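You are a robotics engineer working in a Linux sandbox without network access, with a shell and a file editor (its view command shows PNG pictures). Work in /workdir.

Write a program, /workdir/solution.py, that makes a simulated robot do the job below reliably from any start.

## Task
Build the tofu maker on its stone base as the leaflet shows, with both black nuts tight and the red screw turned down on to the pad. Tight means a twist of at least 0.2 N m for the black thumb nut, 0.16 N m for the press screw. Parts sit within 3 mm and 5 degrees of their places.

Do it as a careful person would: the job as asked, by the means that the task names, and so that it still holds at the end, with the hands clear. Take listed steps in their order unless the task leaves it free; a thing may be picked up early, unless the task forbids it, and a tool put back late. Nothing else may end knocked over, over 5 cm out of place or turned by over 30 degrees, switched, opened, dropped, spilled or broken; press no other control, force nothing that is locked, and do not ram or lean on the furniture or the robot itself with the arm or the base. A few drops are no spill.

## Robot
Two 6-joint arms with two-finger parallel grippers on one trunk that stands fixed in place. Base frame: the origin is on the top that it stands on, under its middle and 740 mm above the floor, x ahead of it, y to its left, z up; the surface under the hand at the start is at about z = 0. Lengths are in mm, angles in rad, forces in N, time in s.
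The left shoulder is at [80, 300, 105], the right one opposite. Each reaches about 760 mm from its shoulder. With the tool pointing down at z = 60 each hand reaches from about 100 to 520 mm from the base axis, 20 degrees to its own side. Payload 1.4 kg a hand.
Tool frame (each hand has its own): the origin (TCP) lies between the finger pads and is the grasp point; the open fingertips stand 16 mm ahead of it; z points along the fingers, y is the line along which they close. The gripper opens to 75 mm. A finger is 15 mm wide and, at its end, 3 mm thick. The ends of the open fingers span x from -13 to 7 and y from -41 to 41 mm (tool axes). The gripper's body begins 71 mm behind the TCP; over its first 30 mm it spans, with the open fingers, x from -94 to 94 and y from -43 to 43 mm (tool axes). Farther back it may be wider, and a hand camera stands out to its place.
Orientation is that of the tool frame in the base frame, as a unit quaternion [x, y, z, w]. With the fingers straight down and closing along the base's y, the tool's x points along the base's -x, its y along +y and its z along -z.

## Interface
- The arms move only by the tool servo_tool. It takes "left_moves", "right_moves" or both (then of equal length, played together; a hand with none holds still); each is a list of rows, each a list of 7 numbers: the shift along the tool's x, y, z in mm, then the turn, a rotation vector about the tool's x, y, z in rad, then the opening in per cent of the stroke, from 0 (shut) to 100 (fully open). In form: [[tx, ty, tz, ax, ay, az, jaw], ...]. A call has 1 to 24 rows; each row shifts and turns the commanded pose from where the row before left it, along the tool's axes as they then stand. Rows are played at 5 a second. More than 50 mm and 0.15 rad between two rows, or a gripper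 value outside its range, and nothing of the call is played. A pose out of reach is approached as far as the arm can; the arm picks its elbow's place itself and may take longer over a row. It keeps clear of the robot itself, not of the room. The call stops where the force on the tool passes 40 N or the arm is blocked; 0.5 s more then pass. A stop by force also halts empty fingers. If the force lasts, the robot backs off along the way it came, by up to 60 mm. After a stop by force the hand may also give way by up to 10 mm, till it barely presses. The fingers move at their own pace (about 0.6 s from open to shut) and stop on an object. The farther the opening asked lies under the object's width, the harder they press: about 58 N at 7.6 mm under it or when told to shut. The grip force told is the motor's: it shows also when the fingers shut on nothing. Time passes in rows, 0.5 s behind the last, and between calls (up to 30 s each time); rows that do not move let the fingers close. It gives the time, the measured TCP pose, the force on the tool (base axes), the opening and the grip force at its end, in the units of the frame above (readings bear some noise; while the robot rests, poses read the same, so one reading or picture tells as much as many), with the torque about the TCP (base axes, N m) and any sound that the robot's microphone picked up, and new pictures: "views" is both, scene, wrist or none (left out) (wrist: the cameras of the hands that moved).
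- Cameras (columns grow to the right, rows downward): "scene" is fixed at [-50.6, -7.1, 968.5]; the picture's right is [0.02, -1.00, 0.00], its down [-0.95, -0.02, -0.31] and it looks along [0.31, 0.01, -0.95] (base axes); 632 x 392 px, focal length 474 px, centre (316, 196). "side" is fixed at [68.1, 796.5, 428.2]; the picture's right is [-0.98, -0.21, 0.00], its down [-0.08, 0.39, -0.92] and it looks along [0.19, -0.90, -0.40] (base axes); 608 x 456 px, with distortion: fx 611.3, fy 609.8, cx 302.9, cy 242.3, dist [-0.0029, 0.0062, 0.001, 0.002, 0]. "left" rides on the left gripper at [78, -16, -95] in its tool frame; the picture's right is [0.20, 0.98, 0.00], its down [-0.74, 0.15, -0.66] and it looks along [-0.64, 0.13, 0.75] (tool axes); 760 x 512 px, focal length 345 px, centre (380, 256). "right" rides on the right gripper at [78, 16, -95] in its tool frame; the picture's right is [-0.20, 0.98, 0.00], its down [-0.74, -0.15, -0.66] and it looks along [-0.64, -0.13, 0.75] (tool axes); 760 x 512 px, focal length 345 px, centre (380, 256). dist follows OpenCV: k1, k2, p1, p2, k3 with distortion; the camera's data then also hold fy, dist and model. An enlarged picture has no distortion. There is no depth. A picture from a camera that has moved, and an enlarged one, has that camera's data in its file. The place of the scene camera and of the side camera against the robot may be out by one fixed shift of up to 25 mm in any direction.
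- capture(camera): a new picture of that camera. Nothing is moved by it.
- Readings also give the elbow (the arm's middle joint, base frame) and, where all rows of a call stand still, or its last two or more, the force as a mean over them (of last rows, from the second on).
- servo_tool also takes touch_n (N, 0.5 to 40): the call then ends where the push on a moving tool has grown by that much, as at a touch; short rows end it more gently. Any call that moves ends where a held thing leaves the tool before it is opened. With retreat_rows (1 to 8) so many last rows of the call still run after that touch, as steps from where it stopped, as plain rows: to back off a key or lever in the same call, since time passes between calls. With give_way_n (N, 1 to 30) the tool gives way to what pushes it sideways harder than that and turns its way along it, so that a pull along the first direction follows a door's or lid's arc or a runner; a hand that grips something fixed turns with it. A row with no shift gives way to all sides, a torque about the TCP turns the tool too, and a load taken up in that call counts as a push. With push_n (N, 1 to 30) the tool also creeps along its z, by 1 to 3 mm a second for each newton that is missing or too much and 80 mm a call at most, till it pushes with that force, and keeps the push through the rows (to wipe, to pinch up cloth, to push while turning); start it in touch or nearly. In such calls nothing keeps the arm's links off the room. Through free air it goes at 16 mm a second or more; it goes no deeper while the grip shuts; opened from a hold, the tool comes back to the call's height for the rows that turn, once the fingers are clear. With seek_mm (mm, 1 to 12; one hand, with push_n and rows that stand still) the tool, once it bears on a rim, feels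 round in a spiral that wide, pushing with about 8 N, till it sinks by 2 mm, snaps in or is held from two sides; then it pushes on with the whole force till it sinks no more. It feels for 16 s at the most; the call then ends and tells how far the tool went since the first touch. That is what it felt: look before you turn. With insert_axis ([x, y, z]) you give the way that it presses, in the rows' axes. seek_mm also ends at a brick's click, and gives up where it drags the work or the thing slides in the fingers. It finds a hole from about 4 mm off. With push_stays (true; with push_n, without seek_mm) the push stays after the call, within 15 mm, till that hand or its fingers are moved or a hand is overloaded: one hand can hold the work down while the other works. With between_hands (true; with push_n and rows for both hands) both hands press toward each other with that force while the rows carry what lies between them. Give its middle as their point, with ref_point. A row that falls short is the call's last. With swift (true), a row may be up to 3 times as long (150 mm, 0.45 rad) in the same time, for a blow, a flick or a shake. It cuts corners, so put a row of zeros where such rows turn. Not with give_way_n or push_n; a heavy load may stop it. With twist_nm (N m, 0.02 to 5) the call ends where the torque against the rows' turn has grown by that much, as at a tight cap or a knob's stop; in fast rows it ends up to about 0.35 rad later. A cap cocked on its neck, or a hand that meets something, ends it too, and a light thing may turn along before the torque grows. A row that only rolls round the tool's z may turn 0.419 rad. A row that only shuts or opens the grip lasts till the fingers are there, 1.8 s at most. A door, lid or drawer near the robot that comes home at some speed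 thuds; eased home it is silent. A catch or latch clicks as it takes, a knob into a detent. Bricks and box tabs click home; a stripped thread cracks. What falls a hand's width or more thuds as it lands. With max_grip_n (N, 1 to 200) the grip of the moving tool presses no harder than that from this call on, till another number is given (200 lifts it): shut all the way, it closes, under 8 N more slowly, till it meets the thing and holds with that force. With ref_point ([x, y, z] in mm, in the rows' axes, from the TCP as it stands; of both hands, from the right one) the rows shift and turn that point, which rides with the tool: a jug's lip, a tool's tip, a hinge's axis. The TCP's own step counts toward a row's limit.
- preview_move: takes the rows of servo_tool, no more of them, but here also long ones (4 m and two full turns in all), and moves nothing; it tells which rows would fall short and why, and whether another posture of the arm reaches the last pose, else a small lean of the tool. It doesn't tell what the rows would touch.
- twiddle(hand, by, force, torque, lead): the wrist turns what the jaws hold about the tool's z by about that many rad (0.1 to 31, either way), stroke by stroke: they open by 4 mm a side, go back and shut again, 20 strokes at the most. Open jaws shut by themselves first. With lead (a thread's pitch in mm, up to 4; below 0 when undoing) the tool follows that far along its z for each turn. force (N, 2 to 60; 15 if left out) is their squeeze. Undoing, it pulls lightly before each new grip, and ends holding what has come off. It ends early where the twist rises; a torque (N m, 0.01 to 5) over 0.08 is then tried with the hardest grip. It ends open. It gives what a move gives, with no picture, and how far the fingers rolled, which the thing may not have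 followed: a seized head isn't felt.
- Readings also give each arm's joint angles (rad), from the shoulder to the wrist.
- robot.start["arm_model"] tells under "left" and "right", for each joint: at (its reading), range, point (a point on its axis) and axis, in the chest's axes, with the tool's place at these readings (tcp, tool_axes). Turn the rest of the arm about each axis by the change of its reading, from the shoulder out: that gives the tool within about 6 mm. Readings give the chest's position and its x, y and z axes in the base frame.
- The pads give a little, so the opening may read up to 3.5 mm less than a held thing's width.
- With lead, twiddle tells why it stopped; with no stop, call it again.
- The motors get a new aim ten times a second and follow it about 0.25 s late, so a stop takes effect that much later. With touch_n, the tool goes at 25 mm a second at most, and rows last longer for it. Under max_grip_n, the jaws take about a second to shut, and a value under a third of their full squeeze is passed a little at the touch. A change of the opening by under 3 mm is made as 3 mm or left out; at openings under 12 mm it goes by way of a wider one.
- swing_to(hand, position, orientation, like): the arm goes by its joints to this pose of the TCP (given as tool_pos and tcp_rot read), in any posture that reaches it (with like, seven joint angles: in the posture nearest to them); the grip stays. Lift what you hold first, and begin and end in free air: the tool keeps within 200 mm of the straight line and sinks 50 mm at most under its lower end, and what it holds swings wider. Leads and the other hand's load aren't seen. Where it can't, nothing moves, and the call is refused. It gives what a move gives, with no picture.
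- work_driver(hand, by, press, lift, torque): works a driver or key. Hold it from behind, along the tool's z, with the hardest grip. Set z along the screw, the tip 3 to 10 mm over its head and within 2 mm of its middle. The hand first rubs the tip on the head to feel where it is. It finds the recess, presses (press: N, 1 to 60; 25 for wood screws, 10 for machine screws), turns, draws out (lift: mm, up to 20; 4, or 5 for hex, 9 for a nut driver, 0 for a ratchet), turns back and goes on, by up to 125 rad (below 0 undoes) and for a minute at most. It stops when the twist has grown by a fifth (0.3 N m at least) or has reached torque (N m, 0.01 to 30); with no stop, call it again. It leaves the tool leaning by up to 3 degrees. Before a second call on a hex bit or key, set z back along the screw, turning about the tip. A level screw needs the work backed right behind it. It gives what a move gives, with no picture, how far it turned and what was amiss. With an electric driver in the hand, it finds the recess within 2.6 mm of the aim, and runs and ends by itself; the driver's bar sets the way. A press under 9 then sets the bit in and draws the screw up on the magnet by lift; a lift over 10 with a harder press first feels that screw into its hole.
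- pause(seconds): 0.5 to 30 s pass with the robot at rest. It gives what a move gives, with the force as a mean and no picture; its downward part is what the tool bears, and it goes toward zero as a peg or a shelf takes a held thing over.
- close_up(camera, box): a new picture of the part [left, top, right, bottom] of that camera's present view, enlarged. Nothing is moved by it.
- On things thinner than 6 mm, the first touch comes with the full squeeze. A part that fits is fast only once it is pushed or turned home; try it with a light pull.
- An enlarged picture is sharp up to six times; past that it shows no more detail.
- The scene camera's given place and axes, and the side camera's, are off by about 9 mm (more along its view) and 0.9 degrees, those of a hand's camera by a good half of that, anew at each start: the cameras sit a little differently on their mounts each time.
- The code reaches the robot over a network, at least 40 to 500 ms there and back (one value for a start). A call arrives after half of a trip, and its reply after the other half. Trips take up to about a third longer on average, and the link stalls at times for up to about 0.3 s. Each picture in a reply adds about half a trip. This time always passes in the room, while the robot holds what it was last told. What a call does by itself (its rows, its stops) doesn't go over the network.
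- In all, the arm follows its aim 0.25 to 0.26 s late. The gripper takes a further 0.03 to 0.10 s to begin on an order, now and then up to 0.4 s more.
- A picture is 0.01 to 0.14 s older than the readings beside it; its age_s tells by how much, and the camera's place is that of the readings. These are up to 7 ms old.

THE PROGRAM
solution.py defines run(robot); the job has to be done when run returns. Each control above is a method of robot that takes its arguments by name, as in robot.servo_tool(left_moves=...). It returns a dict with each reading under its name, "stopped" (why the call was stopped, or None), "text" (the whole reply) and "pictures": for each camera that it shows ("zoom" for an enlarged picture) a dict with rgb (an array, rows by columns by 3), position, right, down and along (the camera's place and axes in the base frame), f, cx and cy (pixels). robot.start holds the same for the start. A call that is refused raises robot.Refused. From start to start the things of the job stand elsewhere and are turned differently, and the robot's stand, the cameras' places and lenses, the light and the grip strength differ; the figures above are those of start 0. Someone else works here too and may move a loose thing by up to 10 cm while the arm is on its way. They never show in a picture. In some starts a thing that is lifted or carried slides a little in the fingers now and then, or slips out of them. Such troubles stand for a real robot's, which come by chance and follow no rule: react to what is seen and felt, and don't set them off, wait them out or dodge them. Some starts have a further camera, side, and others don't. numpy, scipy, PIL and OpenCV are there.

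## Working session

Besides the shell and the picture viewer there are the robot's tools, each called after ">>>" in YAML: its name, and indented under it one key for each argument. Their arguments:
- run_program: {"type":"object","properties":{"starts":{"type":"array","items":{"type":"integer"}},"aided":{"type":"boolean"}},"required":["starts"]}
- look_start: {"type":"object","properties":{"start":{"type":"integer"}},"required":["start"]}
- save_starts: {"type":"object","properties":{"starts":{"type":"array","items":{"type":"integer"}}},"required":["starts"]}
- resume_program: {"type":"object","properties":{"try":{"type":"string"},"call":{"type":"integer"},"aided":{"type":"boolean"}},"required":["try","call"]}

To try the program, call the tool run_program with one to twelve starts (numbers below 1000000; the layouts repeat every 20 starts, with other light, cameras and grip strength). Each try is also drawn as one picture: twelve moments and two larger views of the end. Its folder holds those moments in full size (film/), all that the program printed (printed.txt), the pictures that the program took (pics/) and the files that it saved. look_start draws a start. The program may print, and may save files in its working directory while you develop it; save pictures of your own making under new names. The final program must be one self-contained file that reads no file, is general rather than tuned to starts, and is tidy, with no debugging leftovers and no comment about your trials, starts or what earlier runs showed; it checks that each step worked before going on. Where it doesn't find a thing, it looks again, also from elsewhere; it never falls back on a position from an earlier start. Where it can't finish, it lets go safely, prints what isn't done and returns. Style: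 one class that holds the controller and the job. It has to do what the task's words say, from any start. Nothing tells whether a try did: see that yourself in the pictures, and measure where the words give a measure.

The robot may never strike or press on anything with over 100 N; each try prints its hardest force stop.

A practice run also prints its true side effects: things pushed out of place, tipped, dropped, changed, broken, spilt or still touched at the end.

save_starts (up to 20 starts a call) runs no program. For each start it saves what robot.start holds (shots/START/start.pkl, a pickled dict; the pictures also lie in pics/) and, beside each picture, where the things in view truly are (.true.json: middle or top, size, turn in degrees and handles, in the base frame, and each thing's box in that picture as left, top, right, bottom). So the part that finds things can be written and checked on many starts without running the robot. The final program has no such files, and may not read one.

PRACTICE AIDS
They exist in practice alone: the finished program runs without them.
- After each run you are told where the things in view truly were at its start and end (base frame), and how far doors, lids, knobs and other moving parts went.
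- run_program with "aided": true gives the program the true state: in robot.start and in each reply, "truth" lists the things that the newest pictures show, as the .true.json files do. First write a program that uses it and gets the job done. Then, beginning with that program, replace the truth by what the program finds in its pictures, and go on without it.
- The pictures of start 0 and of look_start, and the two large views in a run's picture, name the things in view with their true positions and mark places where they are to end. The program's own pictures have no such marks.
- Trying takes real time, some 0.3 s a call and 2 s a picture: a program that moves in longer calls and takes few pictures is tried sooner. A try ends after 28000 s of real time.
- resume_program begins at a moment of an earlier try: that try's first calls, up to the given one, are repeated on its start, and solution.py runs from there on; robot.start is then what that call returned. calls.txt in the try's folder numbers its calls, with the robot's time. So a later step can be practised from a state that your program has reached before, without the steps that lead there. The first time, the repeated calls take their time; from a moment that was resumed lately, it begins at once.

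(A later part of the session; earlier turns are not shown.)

```bash
cd /workdir && cat src/d_fit.py src/e_arm.py src/f_find.py
```

```text
# ---------------------------------------------------------------- fitting shapes to pictures

def new_frame(local, parent=None, shape=None, margin=0.0):
    """A rigid frame; its shape hides what lies within the margin (mm) round it."""
    return SimpleNamespace(local=local, parent=parent, shape=shape, margin=margin)


def chain(frame):
    return [] if frame is None else chain(frame.parent) + [frame]


def world(frame):
    return frame.local if frame.parent is None else world(frame.parent) @ frame.local


def camera_pose(picture):
    axes = np.c_[picture["right"], picture["down"], picture["along"]]
    return pose(picture["position"], Rotation.from_matrix(axes).as_matrix())


def new_view(picture, frame):
    rgb = np.ascontiguousarray(picture["rgb"])
    f, cx, cy = picture["f"], picture["cx"] - 0.5, picture["cy"] - 0.5
    if "dist" in picture:
        lens = np.array([[f, 0, cx], [0, picture.get("fy", f), cy], [0, 0, 1]])
        rgb = cv2.undistort(rgb, lens, np.array(picture["dist"], float), None,
                            np.array([[f, 0, cx], [0, f, cy], [0, 0, 1]]))
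    smooth = cv2.GaussianBlur(rgb.astype(np.float32), (0, 0), 0.6)
    slopes = [cv2.Scharr(smooth, cv2.CV_32F, *way, scale=1 / 32) for way in ((1, 0), (0, 1))]
    return SimpleNamespace(rgb=rgb, smooth=smooth, slopes=slopes, f=f, centre=np.array([cx, cy]),
                           size=np.array(rgb.shape[1::-1]), frame=frame)


def project(view, points):
    """The pixels of points that are given in the camera's frame."""
    return view.centre + view.f * points[..., :2] / np.maximum(points[..., 2:], 1.0)


def pixels_of(view, points):
    return project(view, apply(inverse(world(view.frame)), points))


def sample(image, pixels):
    flat = pixels.reshape(len(pixels), -1, 2).astype(np.float32)
    values = cv2.remap(image, flat, None, cv2.INTER_LINEAR, borderMode=cv2.BORDER_REPLICATE)
    return values.reshape(pixels.shape[:-1] + image.shape[2:])


def hidden(points, eye, blockers, own=None):
    """Which of the points (world frame) lie behind a solid as seen from the eye."""
    out = np.zeros(len(points), bool)
    for body in blockers:
        back = inverse(world(body))
        start = apply(back, points)
        ray = apply(back, eye) - start
        squared = dot(ray, ray)
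        grown = -0.3 if body is own else body.margin - 0.3
        for planes, (centre, size) in zip(body.shape.solids, body.shape.balls):
            nearest = start + ray * np.clip(dot(centre - start, ray) / squared, 0, 1)[:, None] - centre
            near = np.flatnonzero(~out & (dot(nearest, nearest) < (size + 2 * abs(grown)) ** 2))
            if len(near):
                height = start[near] @ planes[:, :3].T + planes[:, 3] - grown
                rate = ray[near] @ planes[:, :3].T
                crossing = -height / np.where(np.abs(rate) < 1e-9, 1e-9, rate)
                enters = np.where(rate <= -1e-9, crossing, 0).max(1)
                leaves = np.where(rate > -1e-9, crossing, 1).min(1)
                out[near] = np.maximum(enters, 0) < np.minimum(leaves, 1)
    return out


def outline(view, body, blockers):
    """The edge pieces of a body that a view should show, and how they lie in it."""
    s = body.shape
    T, camera = world(body), world(view.frame)
    toward = unit(apply(inverse(T), camera[:3, 3]) - s.point)
    front_a, front_b = dot(s.face_a, toward), dot(s.face_b, toward)
    middle = unit(s.face_a + s.face_b)
    across = unit(cross(s.tangent, toward))
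    tube = s.kind == TUBE
    crease = ~tube & (front_a > 0) & (front_b > 0)
    limb = tube | (s.kind == CONVEX) & ((front_a > 0) != (front_b > 0))
    across *= np.where(tube, middle[:, 0], np.where(dot(across, middle) < 0, -1, 1))[:, None]
    inset = np.where(tube, 0, s.radius / (1 + dot(s.face_a, s.face_b)))[:, None] * (s.face_a + s.face_b)
    local = s.point - inset + s.radius[:, None] * np.where(crease[:, None], middle, across)
    to_camera = inverse(camera) @ T
    points = apply(to_camera, local)
    pixel = project(view, points)
    run = project(view, points + s.tangent @ to_camera[:3, :3].T * 0.1) - pixel
    length = np.linalg.norm(run, axis=1) * 10 * s.length
    keep = np.flatnonzero((crease | limb) & (points[:, 2] > 15) & (length > 0.5)
                          & (pixel > 3).all(1) & (pixel < view.size - 4).all(1))
    surface = np.where(tube[:, None], local, s.point)
    keep = keep[~hidden(apply(T, surface[keep]), camera[:3, 3], blockers, body)]
    along = unit(run[keep])
    normal = along[:, ::-1] * [1, -1]
    outward = project(view, points[keep] + across[keep] @ to_camera[:3, :3].T * 0.1) - pixel[keep]
    normal *= np.where(dot(normal, outward) < 0, -1, 1)[:, None]
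    blur_mm = np.where(crease, 0.15 + 0.5 * s.radius, 0.12)[keep]
    return SimpleNamespace(view=view, body=body, index=keep, local=local[keep], pixel=pixel[keep], along=along,
                           normal=normal, length=length[keep], limb=limb[keep],
                           sigma=np.hypot(0.3, blur_mm * view.f / points[keep, 2]),
                           weight=(s.weight * np.where(crease, 0.5, 1) * np.minimum(length / 5, 1))[keep])


def find_edges(seen, reach):
    """Adds to each piece the strongest image edges within reach along its normal."""
    steps = np.arange(-reach - 1, reach + 2, dtype=float)
    sideways = np.array([-0.36, -0.12, 0.12, 0.36]) * np.minimum(seen.length, 14)[:, None]
    spots = (seen.pixel[:, None, None] + steps[:, None, None] * seen.normal[:, None, None]
             + sideways[:, None, :, None] * seen.along[:, None, None])
    gx, gy = (sample(slope, spots).mean(2) for slope in seen.view.slopes)
    level = sample(seen.view.smooth, spots[:, :, 1]).mean(2)
    nx, ny = seen.normal[:, 0, None, None], seen.normal[:, 1, None, None]
    rise, drift = gx * nx + gy * ny, gx * ny - gy * nx
    slope = np.sqrt(dot(rise, rise))
    strength = np.sqrt(np.maximum(slope ** 2 - 3 * dot(drift, drift), 0)) / (level + 40)
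    before, here, after = slope[:, :-2], slope[:, 1:-1], slope[:, 2:]
    strength = np.where((here > before) & (here >= after), strength[:, 1:-1], 0)
    offset = steps[1:-1] + np.clip(0.5 * (before - after) / np.minimum(before + after - 2 * here, -1e-6), -0.5, 0.5)
    best = np.argsort(-strength, axis=1)[:, :6]
    strength = np.take_along_axis(strength, best, 1)
    seen.offset = np.take_along_axis(offset, best, 1)
    seen.strength = strength ** 2 / (strength ** 2 + 0.07 ** 2) * (strength > 0.02)


def sensitivity(seen, frames, way=None):
    """How far each piece moves along its normal, or another way (px), for small motions of the frames."""
    way = seen.normal if way is None else np.broadcast_to(way, seen.normal.shape)
    camera = world(seen.view.frame)
    points = apply(world(seen.body), seen.local)
    local = apply(inverse(camera), points)
    pull = np.c_[way, -dot(way, local[:, :2]) / local[:, 2]] * (seen.view.f / local[:, 2:])
    pull = pull @ camera[:3, :3].T
    rows = np.zeros((len(points), 6 * len(frames)))
    body_chain, camera_chain = ({id(f) for f in chain(end)} for end in (seen.body, seen.view.frame))
    for i, frame in enumerate(frames):
        sign = (id(frame) in body_chain) - (id(frame) in camera_chain)
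        if sign:
            T = world(frame)
            rows[:, 6 * i:6 * i + 3] = sign * pull @ T[:3, :3]
            rows[:, 6 * i + 3:6 * i + 6] = sign * cross(points - T[:3, 3], pull) @ T[:3, :3]
    return rows


def look_for(views, bodies, blockers, reach):
    found = [outline(view, body, blockers) for view in views for body in bodies]
    found = [seen for seen in found if len(seen.index)]
    for seen in found:
        find_edges(seen, reach)
    return found


def support(found):
    """How much of the expected edge length lies on image edges: (share, amount)."""
    hits = total = 0.0
    for seen in found:
        close = np.exp(-0.5 * (seen.offset / (seen.sigma[:, None] + 0.5)) ** 2)
        hits += seen.weight @ (np.sqrt(seen.strength) * close).max(1)
        total += seen.weight.sum()
    return hits / max(total, 1e-6), hits


def fit(views, bodies, blockers, frames, prior, widest=10.0, homes=None):
    """Moves the frames so that the bodies' edges meet the pictures' edges; gives their new covariance."""
    homes = homes or [frame.local for frame in frames]
    hessian = prior_weight = np.linalg.inv(prior)
    play = None
    while play is None or play > 0.3:
        found = [seen for seen in (outline(view, body, blockers) for view in views for body in bodies) if len(seen.index)]
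        if not found:
            break
        rows = np.vstack([sensitivity(seen, frames) for seen in found])
        leeway = 1 + 2 * np.sqrt(dot(rows @ prior, rows))
        play = min(widest, np.percentile(leeway, 95)) if play is None else play * (0.7 if play > 3 else 0.5)
        for seen in found:
            find_edges(seen, int(2.5 * play) + 3)
        offset, strength, sigma, weight = (np.concatenate([getattr(seen, key) for seen in found])
                                           for key in ("offset", "strength", "sigma", "weight"))
        home = np.concatenate([between(frame.local, start) for frame, start in zip(frames, homes)])
        step, leeway = np.zeros(rows.shape[1]), np.minimum(leeway, play)
        for shrink in (1.0, 1.0, 0.85, 0.85, 0.7, 0.6):
            width = np.hypot(sigma + 0.2, leeway * shrink)[:, None]
            odds = strength * np.exp(-0.5 * ((offset - (rows @ step)[:, None]) / width) ** 2)
            total = odds.sum(1) + 1e-9
            trust = 0.15 * weight * total / (total + 0.1) / (sigma ** 2 + (0.25 * leeway) ** 2)
            hessian = rows.T @ (rows * trust[:, None]) + prior_weight
            step = np.linalg.solve(hessian, rows.T @ (trust * dot(odds, offset) / total) + prior_weight @ home)
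        for i, frame in enumerate(frames):
            frame.local = nudged(frame.local, step[6 * i:6 * i + 6])
    return np.linalg.inv(hessian)


def edge_distances(view):
    """For each of eight directions, how far each pixel lies from an image edge whose normal has that direction."""
    if not hasattr(view, "distances"):
        gx, gy = view.slopes
        channel = np.argmax(gx ** 2 + gy ** 2, axis=2)[..., None]
        gain = 1000 / (view.smooth.mean(2) + 40)
        gx, gy = (np.take_along_axis(slope, channel, 2)[..., 0] * gain for slope in (gx, gy))
        edges = cv2.Canny(gx.astype(np.int16), gy.astype(np.int16), 18, 40, L2gradient=True) > 0
        angle = np.arctan2(gy, gx)
        masks = [edges & (np.abs(wrap(angle - k * np.pi / 8, np.pi)) < 0.3) for k in range(8)]
        view.distances = np.array([cv2.distanceTransform((~mask).astype(np.uint8), cv2.DIST_L2, 3) for mask in masks])
    return view.distances


def likely_steps(view, bodies, blockers, frames, prior, draws, count=4):
    """A few motions of the frames, drawn from the prior and bred on, that bring the bodies' edges near image edges."""
    found = [seen for seen in (outline(view, body, blockers) for body in bodies) if len(seen.index)]
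    if not found:
        return []
    root = np.linalg.cholesky(prior)
    weight = np.concatenate([seen.weight / np.sqrt(seen.weight.sum()) for seen in found])
    chosen = draws.choice(len(weight), 300, p=weight / weight.sum())
    pixel, normal = (np.vstack([getattr(seen, key) for seen in found])[chosen] for key in ("pixel", "normal"))
    rates = [np.vstack([sensitivity(seen, frames, way) for seen in found])[chosen] @ root for way in np.eye(2)]
    direction = np.round(np.arctan2(normal[:, 1], normal[:, 0]) / (np.pi / 8)).astype(int) % 8
    flock = draws.normal(size=(4000, len(prior)))
    for width, jitter in ((8, 0.35), (5, 0.2), (3.5, 0.1), (2.5, 0.05), (2, 0)):
        nearness = np.exp(-edge_distances(view) / width)
        nearness -= np.array([cv2.blur(layer, (61, 61)) for layer in nearness])
        u, v = (np.clip(pixel[:, k] + flock @ rates[k].T + 0.5, 0, view.size[k] - 1).astype(int) for k in (0, 1))
        flock = flock[np.argsort(0.0005 * dot(flock, flock) - nearness[direction, v, u].mean(1))[:60]]
        if jitter:
            flock = np.repeat(flock, 40, axis=0) + jitter * draws.normal(size=(2400, len(prior)))
    picks = []
    for draw in flock:
        if len(picks) < count and all(np.hypot(*(rate @ (draw - other) for rate in rates)).mean() > 4 for other in picks):
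            picks.append(draw)
    return [root @ draw for draw in picks]


# ---------------------------------------------------------------- arm kinematics

JOINTS = [0, 1, 3, 4, 5, 6]
STROKE = 75.0
STIFFNESS = np.array([80, 80, 80, 40, 10, 10]) * 1000.0  # N mm a rad

# The terms of an arm's error: for each joint an offset, a backlash, a sag and a passing play, then how the tool and
# the arm's foot are set off. The readings are taken to be right about the TCP's place at the start.
OFFSET, BACKLASH, SAG, PLAY, TOOL, FOOT = (slice(6 * i, 6 * i + 6) for i in range(6))
ERROR_SIGMA = np.array([[0.6, 0.5, 0.6, 3.2, 2.0, 2.8], [0.08, 0.03, 0.03, 0.04, 0.08, 0.05],
                        [0.01, 0.3, 0.5, 0.6, 0.6, 0.1], [0.07, 0.06, 0.07, 0.1, 0.1, 0.1],
                        [40, 30, 40, 0.3, 0.3, 0.3], [50, 50, 50, 0.25, 0.25, 0.1]]).ravel() * DEG
ERROR_DRIFT = np.repeat([0.03, 0, 0.1, 0, 0.1, 0.3], 6) * ERROR_SIGMA


def new_linkage(start, hand):
    model = start["arm_model"][hand]
    chest = pose(start["chest position"], Rotation.from_matrix(np.array(start["chest axes"]).T).as_matrix())
    tool = pose(model["tcp"], Rotation.from_matrix(np.array(model["tool_axes"]).T).as_matrix())
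    return SimpleNamespace(at=np.array(model["at"])[JOINTS], range=np.array(model["range"])[JOINTS],
                           point=apply(chest, np.array(model["point"])[JOINTS]), tool=chest @ tool,
                           axis=unit(np.array(model["axis"])[JOINTS] @ chest[:3, :3].T))


def forward(linkage, angles):
    """The tool's pose, and a point and the direction of each joint's axis."""
    T, points, axes = np.eye(4), [], []
    for point, axis, change in zip(linkage.point, linkage.axis, angles - linkage.at):
        points.append(T[:3, :3] @ point + T[:3, 3])
        axes.append(T[:3, :3] @ axis)
        R = turn(axis * change)
        T = T @ pose(point - R @ point, R)
    return T @ linkage.tool, np.array(points), np.array(axes)


def gap(A, B):
    """The shift and the turn, along the base's axes, that lead from A to B."""
    return np.r_[B[:3, 3] - A[:3, 3], turn_vector(B[:3, :3] @ A[:3, :3].T)]


def jacobian(T, points, axes):
    return np.vstack([cross(axes, T[:3, 3] - points).T, axes.T])


def solve_joints(linkage, goal, angles):
    """The joint angles nearest to the given ones that reach the goal, or None."""
    scale = np.array([1, 1, 1, 200, 200, 200])
    for _ in range(25):
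        T, points, axes = forward(linkage, angles)
        miss = gap(T, goal) * scale
        if np.abs(miss).max() < 0.01:
            return angles
        J = jacobian(T, points, axes) * scale[:, None]
        step = np.linalg.solve(J.T @ J + 10 * np.eye(6), J.T @ miss)
        angles = angles + step * min(1, 0.5 / np.abs(step).max())
    return None


def hand_pose(place, heading, lean=0.0):
    """Fingers down, the hand camera looking toward the heading, the fingers leaning that way (both in rad)."""
    return pose(place, turn(Z * heading) @ turn(-Y * lean) @ np.diag([-1.0, 1, -1]))


def read_pose(reply, hand):
    return pose(reply[hand + "_tool_pos"], Rotation.from_quat(reply[hand + "_tcp_rot"]).as_matrix())


def read_joints(reply, hand):
    return np.array(reply[hand + "_joint angles"])[JOINTS]


def new_arm(start, hand):
    """Angles are as read, way is each joint's last direction, and a joint rests within band of its aim less droop."""
    tool = new_frame(read_pose(start, hand))
    error = np.zeros(len(ERROR_SIGMA))
    error[BACKLASH] = np.array([-0.1, 0, 0, -0.02, -0.07, -0.02]) * DEG
    return SimpleNamespace(
        hand=hand, linkage=new_linkage(start, hand), tool=tool, command=tool.local, error=error, foot=np.eye(4),
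        camera=new_frame(inverse(tool.local) @ camera_pose(start["pictures"][hand]), tool),
        fingers=[new_frame(np.eye(4), tool, FINGERS[side], 1.5) for side in (1, -1)],
        palm=new_frame(np.eye(4), tool, PALM, 2.0), lens=new_frame(np.eye(4), tool, LENSES[hand]),
        angles=read_joints(start, hand), way=np.zeros(6), droop=np.zeros(6), band=np.full(6, 0.45 * DEG),
        jaw=STROKE, opening=STROKE, force=np.zeros(3), torque=np.zeros(3), held=None)


def error_terms(arm, angles, way):
    """The matrix that turns an arm's error terms into joint angle errors."""
    T, points, axes = forward(arm.linkage, angles)
    load = dot(cross(apply(T, (-44, 0, -90)) - points, -Z), axes) / 300
    return np.hstack([np.eye(6), np.diag(way), np.diag(load), np.eye(6), np.zeros((6, 12))])


def foot_error(arm):
    """The motion, in the base frame, by which the whole arm is set off."""
    R = turn(arm.error[FOOT][3:])
    home, bent = (forward(arm.linkage, arm.linkage.at + way * arm.error[OFFSET])[0][:3, 3] for way in (0, 1))
    return pose(home + arm.error[FOOT][:3] - R @ bent, R)


def set_error(arm, error):
    arm.error = error
    arm.foot = foot_error(arm)
    arm.tool.local = true_pose(arm, arm.angles, arm.way)


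def true_pose(arm, angles, way=np.zeros(6)):
    """Where the tool truly is at these readings."""
    bent = forward(arm.linkage, angles + error_terms(arm, angles, way) @ arm.error)[0]
    return nudged(arm.foot @ bent, arm.error[TOOL])


def error_effect(arm):
    """How the tool's true pose, along its own axes, changes with the arm's error terms."""
    terms = error_terms(arm, arm.angles, arm.way)
    now, home = forward(arm.linkage, arm.angles + terms @ arm.error), forward(arm.linkage, arm.linkage.at + arm.error[OFFSET])
    effect = jacobian(*now) @ terms
    effect[:3, OFFSET] -= jacobian(*home)[:3]
    effect[:, FOOT] = np.eye(6)
    effect[:3, FOOT][:, 3:] = cross(np.eye(3), now[0][:3, 3] - home[0][:3, 3]).T
    effect = np.kron(np.eye(2), arm.tool.local[:3, :3].T) @ effect
    effect[:, TOOL] = np.eye(6)
    return effect


def angles_for(arm, goal, near=None, margin=1.5 * DEG):
    """The readings at which the tool is truly at the goal, or None if that is out of the joints' range."""
    if near is None:
        offset = goal[:3, 3] - arm.linkage.point[0]
        bearing = np.arctan2(offset[1], offset[0])
        twist = wrap(np.arctan2(-goal[1, 0], -goal[0, 0]) - bearing)
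        senses = np.sign(arm.linkage.axis[[0, 5], 2])
        near = np.array([bearing * senses[0], 0.4, 1.5, 1.0, np.pi / 2, twist * senses[1]])
    angles = solve_joints(arm.linkage, inverse(arm.foot) @ goal @ inverse(nudged(np.eye(4), arm.error[TOOL])), near)
    if angles is None:
        return None
    angles = angles - error_terms(arm, angles - arm.error[OFFSET], np.zeros(6)) @ arm.error
    return angles if joint_room(arm, angles) > margin else None


def joint_room(arm, angles):
    return min((angles - arm.linkage.range[:, 0]).min(), (arm.linkage.range[:, 1] - angles).min())


def path_through(arm, poses, near):
    """The readings for each of a row of poses, or None if one is out of reach."""
    path = [near]
    for goal in poses:
        path.append(angles_for(arm, goal, path[-1]))
        if path[-1] is None:
            return None


def straight(start, goal, step=15.0, angle=0.1):
    """Poses along the straight way to the goal, at most a step and an angle apart."""
    way = gap(start, goal)
    count = int(max(np.linalg.norm(way[:3]) / step, np.linalg.norm(way[3:]) / angle)) + 1
    return [pose(start[:3, 3] + way[:3] * s, turn(way[3:] * s) @ start[:3, :3]) for s in np.arange(1, count + 1) / count]


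def nearest_on(poses, place):
    """The pose along a row of poses that is nearest to a given one."""
    fine = poses[:1] + [step for a, b in zip(poses, poses[1:]) for step in straight(a, b, 0.5, 0.004)]
    return min(fine, key=lambda step: np.linalg.norm(gap(step, place) * (1, 1, 1, 200, 200, 200)))


def paced(arm, path, pace):
    """The path at one entry a row: pace mm a row at the most, easing in and out."""
    poses = [forward(arm.linkage, angles)[0] for angles in path]
    steps = np.array([gap(a, b) for a, b in zip(poses, poses[1:])])
    rows = np.maximum(np.linalg.norm(steps[:, :3], axis=1) / pace, np.linalg.norm(steps[:, 3:], axis=1) / 0.12)
    run = np.r_[0, np.cumsum(rows + 1e-6)]
    rates = np.ones(int(np.ceil(run[-1])) + (2 if run[-1] > 1.5 else 0))
    if len(rates) > 3:
        rates[0], rates[-2:] = 0.45, (0.6, 0.25)
    marks = np.cumsum(rates) / rates.sum() * run[-1]
    return np.column_stack([np.interp(marks, run, column) for column in np.asarray(path).T])


def strain(arm, point, force, torque=(0, 0, 0)):
    """How far the joints' aims must lie beyond the joints for the hand to press with a force (N) and a torque (N mm)."""
    _, points, axes = forward(arm.linkage, arm.angles)
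    return dot(cross(point - points, force) + torque, axes) / STIFFNESS


def aims_for(arm, path):
    """The joint aims that make the joints follow the path in spite of friction and backlash."""
    aim = solve_joints(arm.linkage, arm.command, arm.angles)
    lag = np.clip(aim - arm.angles - arm.droop, -2 * arm.band, 2 * arm.band)
    before, way, aims = arm.angles + arm.error[BACKLASH] * arm.way, arm.way.copy(), []
    for angles in path:
        step = angles - before
        moving = np.abs(step) > 0.02 * DEG
        way = np.where(moving, np.sign(step), way)
        firm = np.clip(0.7 + np.abs(angles - arm.angles) / (2 * DEG), 0, 1) * arm.band
        lag = np.where(moving, way * np.where(firm < arm.band, np.maximum(lag * way, firm), firm), lag)
        before = np.where(moving, angles, before)
        aims.append(angles - arm.error[BACKLASH] * way + arm.droop + lag)
    return aims

# ---------------------------------------------------------------- finding things in a picture
# A picture is redrawn from straight above at the height of a part's top, where that top has one known outline.

CELL_MM = 1.5


def rays_to(view, pixels, height):
    """Where the rays through pixels meet a level."""
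    camera = world(view.frame)
    rays = np.c_[(pixels - view.centre) / view.f, np.ones(len(pixels))] @ camera[:3, :3].T
    return camera[:3, 3] + rays * ((height - camera[2, 3]) / rays[:, 2:])


def from_above(view, height, low, high):
    """The picture on a grid at one level, rows along x, and the cells that it shows sharply enough."""
    x, y = np.meshgrid(*(np.arange(low[k], high[k], CELL_MM) for k in (0, 1)), indexing="ij")
    camera = world(view.frame)
    points = apply(inverse(camera), np.dstack([x, y, np.full_like(x, height)]))
    pixel = project(view, points)
    grain = points[..., 2] / view.f * np.linalg.norm(points, axis=2) / max(camera[2, 3] - height, 1)
    shown = (points[..., 2] > 30) & (pixel > 1).all(2) & (pixel < view.size - 2).all(2) & (grain < 4)
    image = sample(view.smooth, pixel)
    fine = np.clip(2 * (1 - grain / CELL_MM) - 0.6, 0, 1)[..., None]
    if fine[shown].any():
        image += fine * (sample(cv2.GaussianBlur(view.smooth, (0, 0), 1.2), pixel) - image)
    return image.astype(np.float32), shown


def tints(image):
    """Colours as logarithms: red against green, blue against green, and green."""
    red, green, blue = np.moveaxis(np.log(image + 8.0), -1, 0)
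    return np.stack([red - green, blue - green, green], -1)


def table_tint(view):
    """The commonest colour among the plain spots of the table's level."""
    image, shown = from_above(view, 0, (40, -340), (480, 440))
    tint = tints(image)
    plain = tint[shown & (np.abs(tint - cv2.blur(tint, (15, 15))).max(2) < 0.04) & (tint[..., 2] > 4)][::7]
    if len(plain) < 100:
        return None
    guesses = plain[::len(plain) // 50]
    near = np.abs(plain[None, :, :2] - guesses[:, None, :2]).max(2) < 0.04
    return np.median(plain[near[near.sum(1).argmax()]], axis=0)


def looks(level, length, width, period, *colours):
    """A part's top: its height and size, the turn that it looks the same after, and its colours. Each colour is a
    range of tints, as they differ from the table's."""
    return SimpleNamespace(level=level, size=np.array([length, width]), period=period * DEG, colours=np.array(colours))


LIGHT_WOOD = ((0.08, 0.24), (-0.27, -0.10), (-0.3, 0.4))
GLARE = ((-0.05, 0.10), (-0.45, 0.20), (0.2, 0.7))
BARE = looks(0, 0, 0, 0, ((-0.03, 0.03), (-0.03, 0.03), (-0.7, 0.3)))
TOPS = {"base": looks(32, 250, 130, 180, ((0.02, 0.08), (0.06, 0.12), (-0.5, 0.0))),
        "beam": looks(20, 246, 30, 180, ((0.24, 0.44), (-0.22, -0.02), (-0.9, -0.2))),
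        "board": looks(32, 148, 22, 180, LIGHT_WOOD),
        "plate": looks(12, 108, 60, 180, ((-0.04, 0.09), (0.01, 0.2), (0.1, 0.7))),
        "long wall": looks(60, 170, 12, 180, LIGHT_WOOD),
        "short wall": looks(60, 120, 12, 180, ((0.24, 0.34), (-0.33, -0.18), (-0.5, 0.2))),
        "screw": looks(70, 36, 36, 60, ((0.45, 1.3), (-0.15, 0.12), (-1.3, 0.1))),
        "pad": looks(16, 22, 22, 0, ((0.1, 0.34), (-0.7, -0.4), (-0.8, 0.4)), GLARE),
        "nut": looks(16, 22, 22, 0, ((0.0, 0.12), (0.0, 0.12), (-1.3, -0.25)))}


def likeness(tint, top):
    """How much each tint is like a top's colours, from 0 to 1."""
    low, high = top.colours[..., 0], top.colours[..., 1]
    excess = np.maximum(np.maximum(low - tint[..., None, :], tint[..., None, :] - high), 0) / (0.035, 0.035, 0.1)
    return np.exp(-0.5 * dot(excess, excess)).max(-1)


def edge_layers(image):
    """For each of eight directions, how clear an edge with that normal lies near each cell."""
    gx, gy = (cv2.Scharr(image, cv2.CV_32F, *way, scale=1 / 32) for way in ((0, 1), (1, 0)))
    channel = np.argmax(gx ** 2 + gy ** 2, axis=2)[..., None]
    gx, gy = (np.take_along_axis(slope, channel, 2)[..., 0] / (image.mean(2) + 40) for slope in (gx, gy))
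    strength, angle = 1 - 1 / (1 + (gx ** 2 + gy ** 2) / 0.04 ** 2), np.arctan2(gy, gx)
    layers = [strength * np.maximum(np.cos(2 * angle - k * np.pi / 4), 0) ** 4 for k in range(8)]
    layers = [cv2.blur(cv2.dilate(layer.astype(np.float32), np.ones((3, 3))), (2, 2)) for layer in layers]
    return np.array([layer - 0.6 * cv2.blur(layer, (21, 21)) for layer in layers])


def top_marks(kind):
    """Points on a top's outline with their normals' angles and weights, points inside it, and points round it."""
    shape, top = SHAPES[kind], TOPS[kind]
    on_top = (np.abs(shape.point[:, 2] - top.level) < 0.1) & (np.abs(shape.tangent[:, 2]) < 0.1) & (shape.length > 2)
    points, angles = shape.point[on_top, :2], np.arctan2(shape.tangent[on_top, 0], -shape.tangent[on_top, 1])
    bins = np.round(angles / (np.pi / 4)).astype(int) % 4
    weights = np.bincount(bins)[bins] ** -0.7
    chosen = np.searchsorted(np.cumsum(weights), (np.arange(48) + 0.5) / 48 * weights.sum())
    inside = np.array([(x, y) for x in np.linspace(-0.42, 0.42, 8) for y in (-0.2, 0.2)]) * top.size
    ring = np.c_[np.cos(np.arange(16) * np.pi / 8), np.sin(np.arange(16) * np.pi / 8)]
    return points[chosen], angles[chosen], inside, ring / np.abs(ring).max(1, keepdims=True) * (top.size / 2 + 12)


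def top_guesses(view, table, kind, foot, low, high, count=6):
    """The places within a region where a picture looks most like a part that stands at the height foot."""
    top = TOPS[kind]
    rim = int(np.hypot(*(top.size / 2 + 14)) / CELL_MM) + 2
    origin = np.asarray(low) - rim * CELL_MM
    image, shown = from_above(view, foot + top.level, origin, np.asarray(high) + rim * CELL_MM)
    tint = tints(image) - table
    alike, bare = (likeness(tint, look).astype(np.float32) * shown for look in (top, BARE))
    window = int(max(top.size[1], 24) * 0.8 / CELL_MM)
    fill = cv2.blur(alike, (window, window))[rim:-rim:2, rim:-rim:2]
    cells = np.argwhere(fill > 0.2)
    cells = cells[np.argsort(-fill[fill > 0.2])[:6000]] * 2 + rim
    if not len(cells):
        return []
    stride = np.array([shown.shape[1], 1])
    layers, flat = edge_layers(image) * shown, (cells @ stride)[:, None]
    points, angles, inside, around = top_marks(kind)
    yaws = np.arange(0, top.period + 1e-6, 7 / top.size[0] + 0.03 * (top.size[0] < 50))
    scores = []
    for yaw in yaws:
        at_edge, at_inside, at_around = (np.round(marks @ turn(Z * yaw)[:2, :2].T / CELL_MM).astype(int) @ stride
                                         for marks in (points, inside, around))
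        at_edge += np.round((angles + yaw) / (np.pi / 8)).astype(int) % 8 * shown.size
        scores.append(layers.take(flat + at_edge).mean(1) + 0.5 * alike.take(flat + at_inside).mean(1)
                      + 0.3 * (bare - 0.5 * alike).take(flat + at_around).mean(1))
    best, score = yaws[np.argmax(scores, axis=0)], np.max(scores, axis=0)
    guesses = []
    while len(guesses) < count and score.max() > 0.5:
        k = score.argmax()
        guesses.append((score[k], flat_pose(*(origin + cells[k] * CELL_MM), foot, best[k])))
        score[np.abs(cells - cells[k]).max(1) * CELL_MM < 8] = 0
    return guesses


def top_colour(view, table, body, kind, blockers):
    """How much a body's top has its own colour in a picture, and how much of what lies round it is bare table."""
    shares = []
    for marks, look in zip(top_marks(kind)[2:], (TOPS[kind], BARE)):
        points = apply(body.local, np.c_[marks, np.full(len(marks), TOPS[kind].level + 1)])
        pixels = pixels_of(view, points)
        shown = (pixels > 0).all(1) & (pixels < view.size - 1).all(1) & ~hidden(points, world(view.frame)[:3, 3], blockers)
        alike = likeness(tints(sample(view.smooth, pixels[:, None])[:, 0]) - table, look)
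        shares.append(alike @ shown / max(shown.sum(), len(marks) / 2))
    return shares
```

```bash
cd /workdir && cat src/g_core.py
```

```text
# ---------------------------------------------------------------- the controller and the job

EVERY_WAY = range(0, 360, 15)


def holding(width, height, entry, spins=(0, 180), leans=(0, 10, 20), shifts=(0,), free_at=0, gape=14):
    """How a part is held: its width, the TCP's height in it, how high over its place it first meets something, the
    turns that it looks the same after, the hand's leans and shifts along it, how high over its place it is let go,
    and how far the fingers open for that."""
    return SimpleNamespace(**locals())


HOLDS = {"plate": holding(60, 19.5, 9, leans=(0, 10, 20, 30), shifts=(0, -3)),
         "long wall": holding(12, 56, 12),
         "short wall": holding(12, 60, 60, leans=(5, 10, 15), free_at=20, gape=6),
         "board": holding(22, 32, 12),
         "pad": holding(28, 20, 8, EVERY_WAY),
         "beam": holding(30, 20, 34, leans=(15, 20, 25, 30), shifts=(0, -30)),
         "nut": holding(25.5, 22, 14, EVERY_WAY, (30, 25, 20), (-5,), free_at=7),
         "screw": holding(39, 66, 34, range(0, 360, 60), (35, 30, 25), (-3,), free_at=9.5)}

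# A thread's pitch, the squeeze (N) that runs it down, and the twist (N m) that it is tightened to.
THREADS = {"nut": SimpleNamespace(pitch=1.25, squeeze=25, tight=0.35),
           "screw": SimpleNamespace(pitch=3.0, squeeze=12, tight=0.28)}

SEEN = 0.42
ON_TABLE = spread(0.15, 0.15, 0.02, 0.02, 0.02, 0.08)
IN_HAND = spread(0.4, 0.1, 0.4, 0.15, 0.6, 0.15)


class Trouble(Exception):
    """A step cannot be finished."""


class TofuBuilder:
    def __init__(self, robot):
        self.robot = robot
        self.cov = np.zeros((0, 0))
        self.draws = np.random.default_rng(0)
        self.things = []
        self.obstacles = []
        self.arms = [new_arm(robot.start, hand) for hand in ("left", "right")]
        self.left, self.right = self.arms
        for arm in self.arms:
            self.enrol(arm, np.diag(ERROR_SIGMA ** 2))
        self.scene = new_frame(camera_pose(robot.start["pictures"]["scene"]))
        self.enrol(self.scene, spread(11, 11, 15, 0.7, 0.7, 0.7))
        self.note(robot.start)

    # ------------------------------------------------------------ what is believed
    # One Kalman filter holds the arms' errors, the scene camera's pose and the poses of all things.

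    def enrol(self, owner, cov):
        owner.block = slice(len(self.cov), len(self.cov) + len(cov))
        self.cov = block_diag(self.cov, cov)

    def loosen(self, owner, cov):
        self.cov[owner.block, owner.block] += cov

    def add_thing(self, kind, place, cov):
        thing = new_frame(place, None, SHAPES[kind], 0.5)
        thing.kind, thing.placed, thing.share = kind, False, 0.0
        self.enrol(thing, cov)
        self.things.append(thing)
        return thing

    def relocate(self, thing, place, cov, parent=None):
        """Starts a thing's estimate afresh."""
        thing.local, thing.parent = place, parent
        self.cov[thing.block, :] = self.cov[:, thing.block] = 0
        self.loosen(thing, cov)

    def note(self, reply):
        """Takes in the readings of a reply."""
        for arm in self.arms:
            read = read_joints(reply, arm.hand)
            angles = solve_joints(arm.linkage, read_pose(reply, arm.hand), read)
            angles = read if angles is None else angles
            change = angles - arm.angles
            arm.angles, arm.way = angles, np.clip(arm.way + change / (0.12 * DEG), -1, 1)
            kept = np.ones(len(arm.error))
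            kept[PLAY] = np.exp(-np.abs(change) / (2 * DEG) - 0.15 * (np.abs(change).max() > 1e-5))
            self.cov[arm.block, :] *= kept[:, None]
            self.cov[:, arm.block] *= kept
            self.loosen(arm, np.diag((1 - kept ** 2) * ERROR_SIGMA ** 2 + np.abs(change).max() * ERROR_DRIFT ** 2))
            set_error(arm, arm.error * kept)
            arm.opening = reply[arm.hand + "_opening"]
            arm.force, arm.torque = (np.array(reply[arm.hand + key]) for key in ("_wrist_force", "_ft_torque"))
            for finger, side in zip(arm.fingers, (1, -1)):
                finger.local = pose(Y * side * arm.opening / 2)

    def blockers(self):
        return self.things + [part for arm in self.arms for part in arm.fingers + [arm.palm]]

    def effect_on(self, frames):
        """How the frames' poses change with the filter's state."""
        effect = np.zeros((6 * len(frames), len(self.cov)))
        for i, frame in enumerate(frames):
            arm = next((arm for arm in self.arms if arm.tool is frame), None)
            effect[6 * i:6 * i + 6, (arm or frame).block] = error_effect(arm) if arm else np.eye(6)
        return effect

    def match(self, views, bodies, eye, start, search=0.0):
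        """The best fit of bodies to views from a start; with search, also from that many sigmas off. Changes nothing."""
        frames, blockers = [eye] + bodies, self.blockers()
        homes = [frame.local for frame in frames]
        effect = self.effect_on(frames)
        prior = effect @ self.cov @ effect.T + 1e-10 * np.eye(len(effect))
        best = None
        others = likely_steps(views[0], bodies, blockers, frames, prior * search ** 2, self.draws) if search else []
        for start in [start] + others:
            for frame, home, step in zip(frames, homes, np.resize(start, (len(frames), 6))):
                frame.local = nudged(home, step)
            cov = fit(views, bodies, blockers, frames, prior, 4 if start.any() else 10, homes)
            shares, amounts = np.array([support(look_for(views, [body], blockers, 3)) for body in bodies]).T
            moved = np.concatenate([between(home, frame.local) for home, frame in zip(homes, frames)])
            merit = np.sqrt(amounts) @ np.maximum(shares - 0.3, 0) - 0.02 * moved @ np.linalg.solve(prior, moved)
            if best is None or merit > best.merit:
                best = SimpleNamespace(merit=merit, shares=shares, amounts=amounts, moved=moved, cov=cov,
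                                       prior=prior, effect=effect)
        for frame, home in zip(frames, homes):
            frame.local = home
        return best

    def observe(self, views):
        """Fits the things to one camera's views and updates the belief; gives the things that are where expected."""
        blockers, eye = self.blockers(), views[0].frame.parent or views[0].frame
        lying = [thing for thing in self.things if thing.parent is None]
        bodies = [thing for thing in lying if sum(outline(view, thing, blockers).weight.sum() for view in views) > 4]
        for thing in lying:
            thing.share = 0.0
            self.loosen(thing, ON_TABLE)
        if not bodies:
            return []
        found = self.match(views, bodies, eye, np.zeros(6))
        unsure = np.sqrt(np.diag(found.prior)[3:6]).max() > 1 * DEG
        if unsure or np.average(found.shares, weights=found.amounts + 1e-6) < 0.55:
            found = self.match(views, bodies, eye, found.moved, 1.2 if unsure else 2.5)
        while True:
            for body, share in zip(bodies, found.shares):
                body.share = share
            if found.shares.min() >= SEEN:
                break
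            keep = found.shares >= min(SEEN, found.shares.min() + 0.15)
            bodies = [body for body, kept in zip(bodies, keep) if kept]
            if not bodies:
                return []
            found = self.match(views, bodies, eye, found.moved.reshape(-1, 6)[np.r_[True, keep]])
        gain = np.linalg.solve(found.prior, found.effect @ self.cov).T
        self.cov += gain @ (found.cov - found.prior) @ gain.T
        self.cov = (self.cov + self.cov.T) / 2
        self.correct(gain @ found.moved)
        return bodies

    def track(self, arm):
        """Fits what a hand holds to its newest picture; searches farther where it has slid in the fingers."""
        thing, views, blockers = arm.held, [arm.view], self.blockers()
        home = thing.local

        def trial(slide, prior):
            thing.local = nudged(np.eye(4), slide) @ home
            cov = fit(views, [thing], blockers, [thing], prior)
            return support(look_for(views, [thing], blockers, 3))[0], thing.local, cov

        best = trial(np.zeros(6), thing.slack + carried(IN_HAND, home))
        if best[0] < thing.usual - 0.08:
            slid = max((trial(np.array([x, 0, z, 0, tip * DEG, 0]), carried(spread(3, 0.5, 3, 1, 4, 1), home))
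                        for x in (-7, 0, 7) for z in (-6, 0, 6, 12) for tip in (-10, 0, 10)), key=lambda t: t[0])
            best = slid if slid[0] > best[0] + 0.04 else best
        thing.share, thing.local, thing.slack = best if best[0] >= SEEN else (best[0], home, thing.slack)
        thing.usual += 0.5 * (max(thing.share, 0.6) - thing.usual)

    def correct(self, step):
        for frame in self.things + [self.scene]:
            frame.local = nudged(frame.local, step[frame.block])
        for arm in self.arms:
            set_error(arm, arm.error + step[arm.block])

    def calibrate(self, arm, pictures):
        """Finds how the hand camera sits on its mount, from the open fingers in its pictures."""
        views = [new_view(picture, arm.camera) for picture in pictures]
        mount, prior = arm.camera.local, spread(4, 4, 8, 0.35, 0.35, 0.35)
        trials = []
        for shift in [np.zeros(3)] + [way * axis for axis in np.diag([5.0, 5, 10]) for way in (1, -1)]:
            arm.camera.local = nudged(mount, np.r_[shift, 0, 0, 0])
            fit(views, arm.fingers, [], [arm.camera], prior, 12, [mount])
            trials.append((support(look_for(views, arm.fingers, [], 3))[0], arm.camera.local))
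        share, arm.camera.local = max(trials, key=lambda trial: trial[0])
        return share

    # ------------------------------------------------------------ moving

    def play(self, arm, aims, rest=0, look=False, **options):
        """Sends joint aims to the robot as rows, then rest rows that stand still; gives the last reply."""
        poses = [arm.command]
        for aim in aims:
            goal = arm.command if aim is None else forward(arm.linkage, aim)[0]
            poses += straight(poses[-1], goal, 45.0, 0.145)
        poses += poses[-1:] * rest
        rows = [[*map(float, between(a, b)), float(100 * arm.jaw / STROKE)] for a, b in zip(poses, poses[1:])]
        for first in range(0, len(rows), 24):
            last = min(first + 24, len(rows))
            views = {"views": "wrist"} if look and last == len(rows) else {}
            reply = self.robot.servo_tool(**{arm.hand + "_moves": rows[first:last]}, **views, **options)
            arm.command = poses[last]
            self.note(reply)
            if reply["stopped"] or "approached as far as" in reply["text"]:
                arm.command = read_pose(reply, arm.hand)
                if "the measured one" not in reply["text"]:
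                    arm.command = nearest_on(poses[first:last + 1], arm.command)
                arm.stopped = reply["stopped"] or "out of reach"
                return reply
        arm.stopped = None
        if look:
            arm.view = new_view(reply["pictures"][arm.hand], arm.camera)
            if arm.held:
                self.track(arm)
            arm.seen = self.observe([arm.view])
        return reply

    def follow(self, arm, path, pace=30.0, look=False, free=True, **options):
        """Moves along a path of joint readings. In free air, learns how far the joints rest from their aims."""
        start = arm.angles
        aims = aims_for(arm, paced(arm, path, pace))
        reply = self.play(arm, aims, rest=1 if look else 0, look=look, **options)
        if free and not arm.stopped:
            sure = (np.abs(arm.angles - start) > 0.4 * DEG) & (np.abs(path[-1] - path[-2]) > 0.05 * DEG)
            way = np.sign(path[-1] - path[-2])
            surprise = np.where(sure, aims[-1] - arm.angles - arm.droop - arm.band * way, 0)
            arm.droop += 0.4 * surprise
            arm.band = np.clip(arm.band + 0.12 * surprise * way, 0.15 * DEG, 0.9 * DEG)
        return reply

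    def glide(self, arm, goal, pace=20.0, **options):
        """Moves the tool straight to a true pose."""
        path = path_through(arm, straight(arm.tool.local, goal), arm.angles)
        if path is None:
            raise Trouble("a pose is out of the %s arm's reach" % arm.hand)
        return self.follow(arm, path, pace, **options)

    def look(self, arm):
        return self.play(arm, [], rest=1, look=True)

    def set_jaw(self, arm, opening, rest=1, **options):
        arm.jaw = opening
        return self.play(arm, [], rest=1 + rest, **options)

    # ------------------------------------------------------------ keeping clear

    def clearance(self, arm, angles, opening, skip=(), load=None, limit=30.0):
        """How near hand, wrist and load (a shape and its pose in the tool) come to anything, up to the limit."""
        T = true_pose(arm, angles)
        parts = [(finger.shape, T @ pose(Y * side * opening / 2)) for finger, side in zip(arm.fingers, (1, -1))]
        parts += [(PALM, T), (arm.lens.shape, T)] + ([(load[0], T @ load[1])] if load else [])
        joints = apply(arm.foot, forward(arm.linkage, angles)[1])
        limbs = np.vstack([np.linspace(joints[2], joints[3], 7), joints[4:]])
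        for shape, place in parts[2:]:
            limit = min(limit, apply(place, shape.skin)[:, 2].min())
        for body in self.things + self.obstacles:
            if body.parent is None and not any(body is other for other in skip):
                limit = distance_to(body.shape, apply(inverse(body.local), limbs), limit + 45) - 45
                for shape, place in parts:
                    limit = distance_between(body.shape, body.local, shape, place, limit)
        return limit

    def lifted(self, arm, place, height, near):
        """The readings with the tool straight above a pose, leaning outward no more than it has to."""
        outward = unit((place[:3, 3] - arm.linkage.point[0]) * (1, 1, 0))
        for lean in np.arange(0, 60, 4) * DEG:
            goal = pose((*place[:2, 3], height), turn(cross(outward, Z) * lean) @ place[:3, :3])
            angles = angles_for(arm, goal, near, 3 * DEG)
            if angles is not None:
                return angles
        return None

    def rise(self, arm, angles, height):
        """The path straight up from a posture."""
        place, path = true_pose(arm, angles), [angles]
        for level in np.arange(height, place[2, 3] + 5, -20.0)[::-1]:
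            path.append(self.lifted(arm, place, level, path[-1]))
            if path[-1] is None:
                return None
        return path

    def route(self, arm, goal):
        """Legs of a clear way to the goal readings: up, across and down, as low as can be."""
        load = arm.held and (arm.held.shape, arm.held.local)
        opening = max(arm.opening, arm.jaw)
        ends = [true_pose(arm, angles)[2, 3] for angles in (arm.angles, goal)]
        best = (-np.inf, None)
        for height in [0] + list(np.arange(max(ends), 340, 25.0)):
            up, down = self.rise(arm, arm.angles, height), self.rise(arm, goal, height)
            if up and down:
                count = int(np.abs(down[-1] - up[-1]).max() / (2.5 * DEG)) + 2
                across = list(np.linspace(up[-1], down[-1], count))
                least = 18.0
                for angles in across[::-1]:
                    least = self.clearance(arm, angles, opening, (), load, least)
                    if least < best[0] + 1:
                        break
                if least >= best[0] + 1:
                    best = (least, [leg for leg in (up, across, down[::-1]) if len(leg) > 1])
                if least >= 17:
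                    break
        if best[0] < 6:
            raise Trouble("the %s arm finds no clear way" % arm.hand)
        return best[1]

    def travel(self, arm, goal, look=False):
        """Goes to a true pose by a clear way."""
        angles = angles_for(arm, goal)
        if angles is None:
            raise Trouble("a pose is out of the %s arm's reach" % arm.hand)
        legs = self.route(arm, angles)
        for leg in legs:
            self.follow(arm, np.array([arm.angles] + leg[1:]), 25.0 if arm.held else 35.0, look and leg is legs[-1])
            if arm.stopped:
                raise Trouble("the %s arm was stopped on its way: %s" % (arm.hand, arm.stopped))
```

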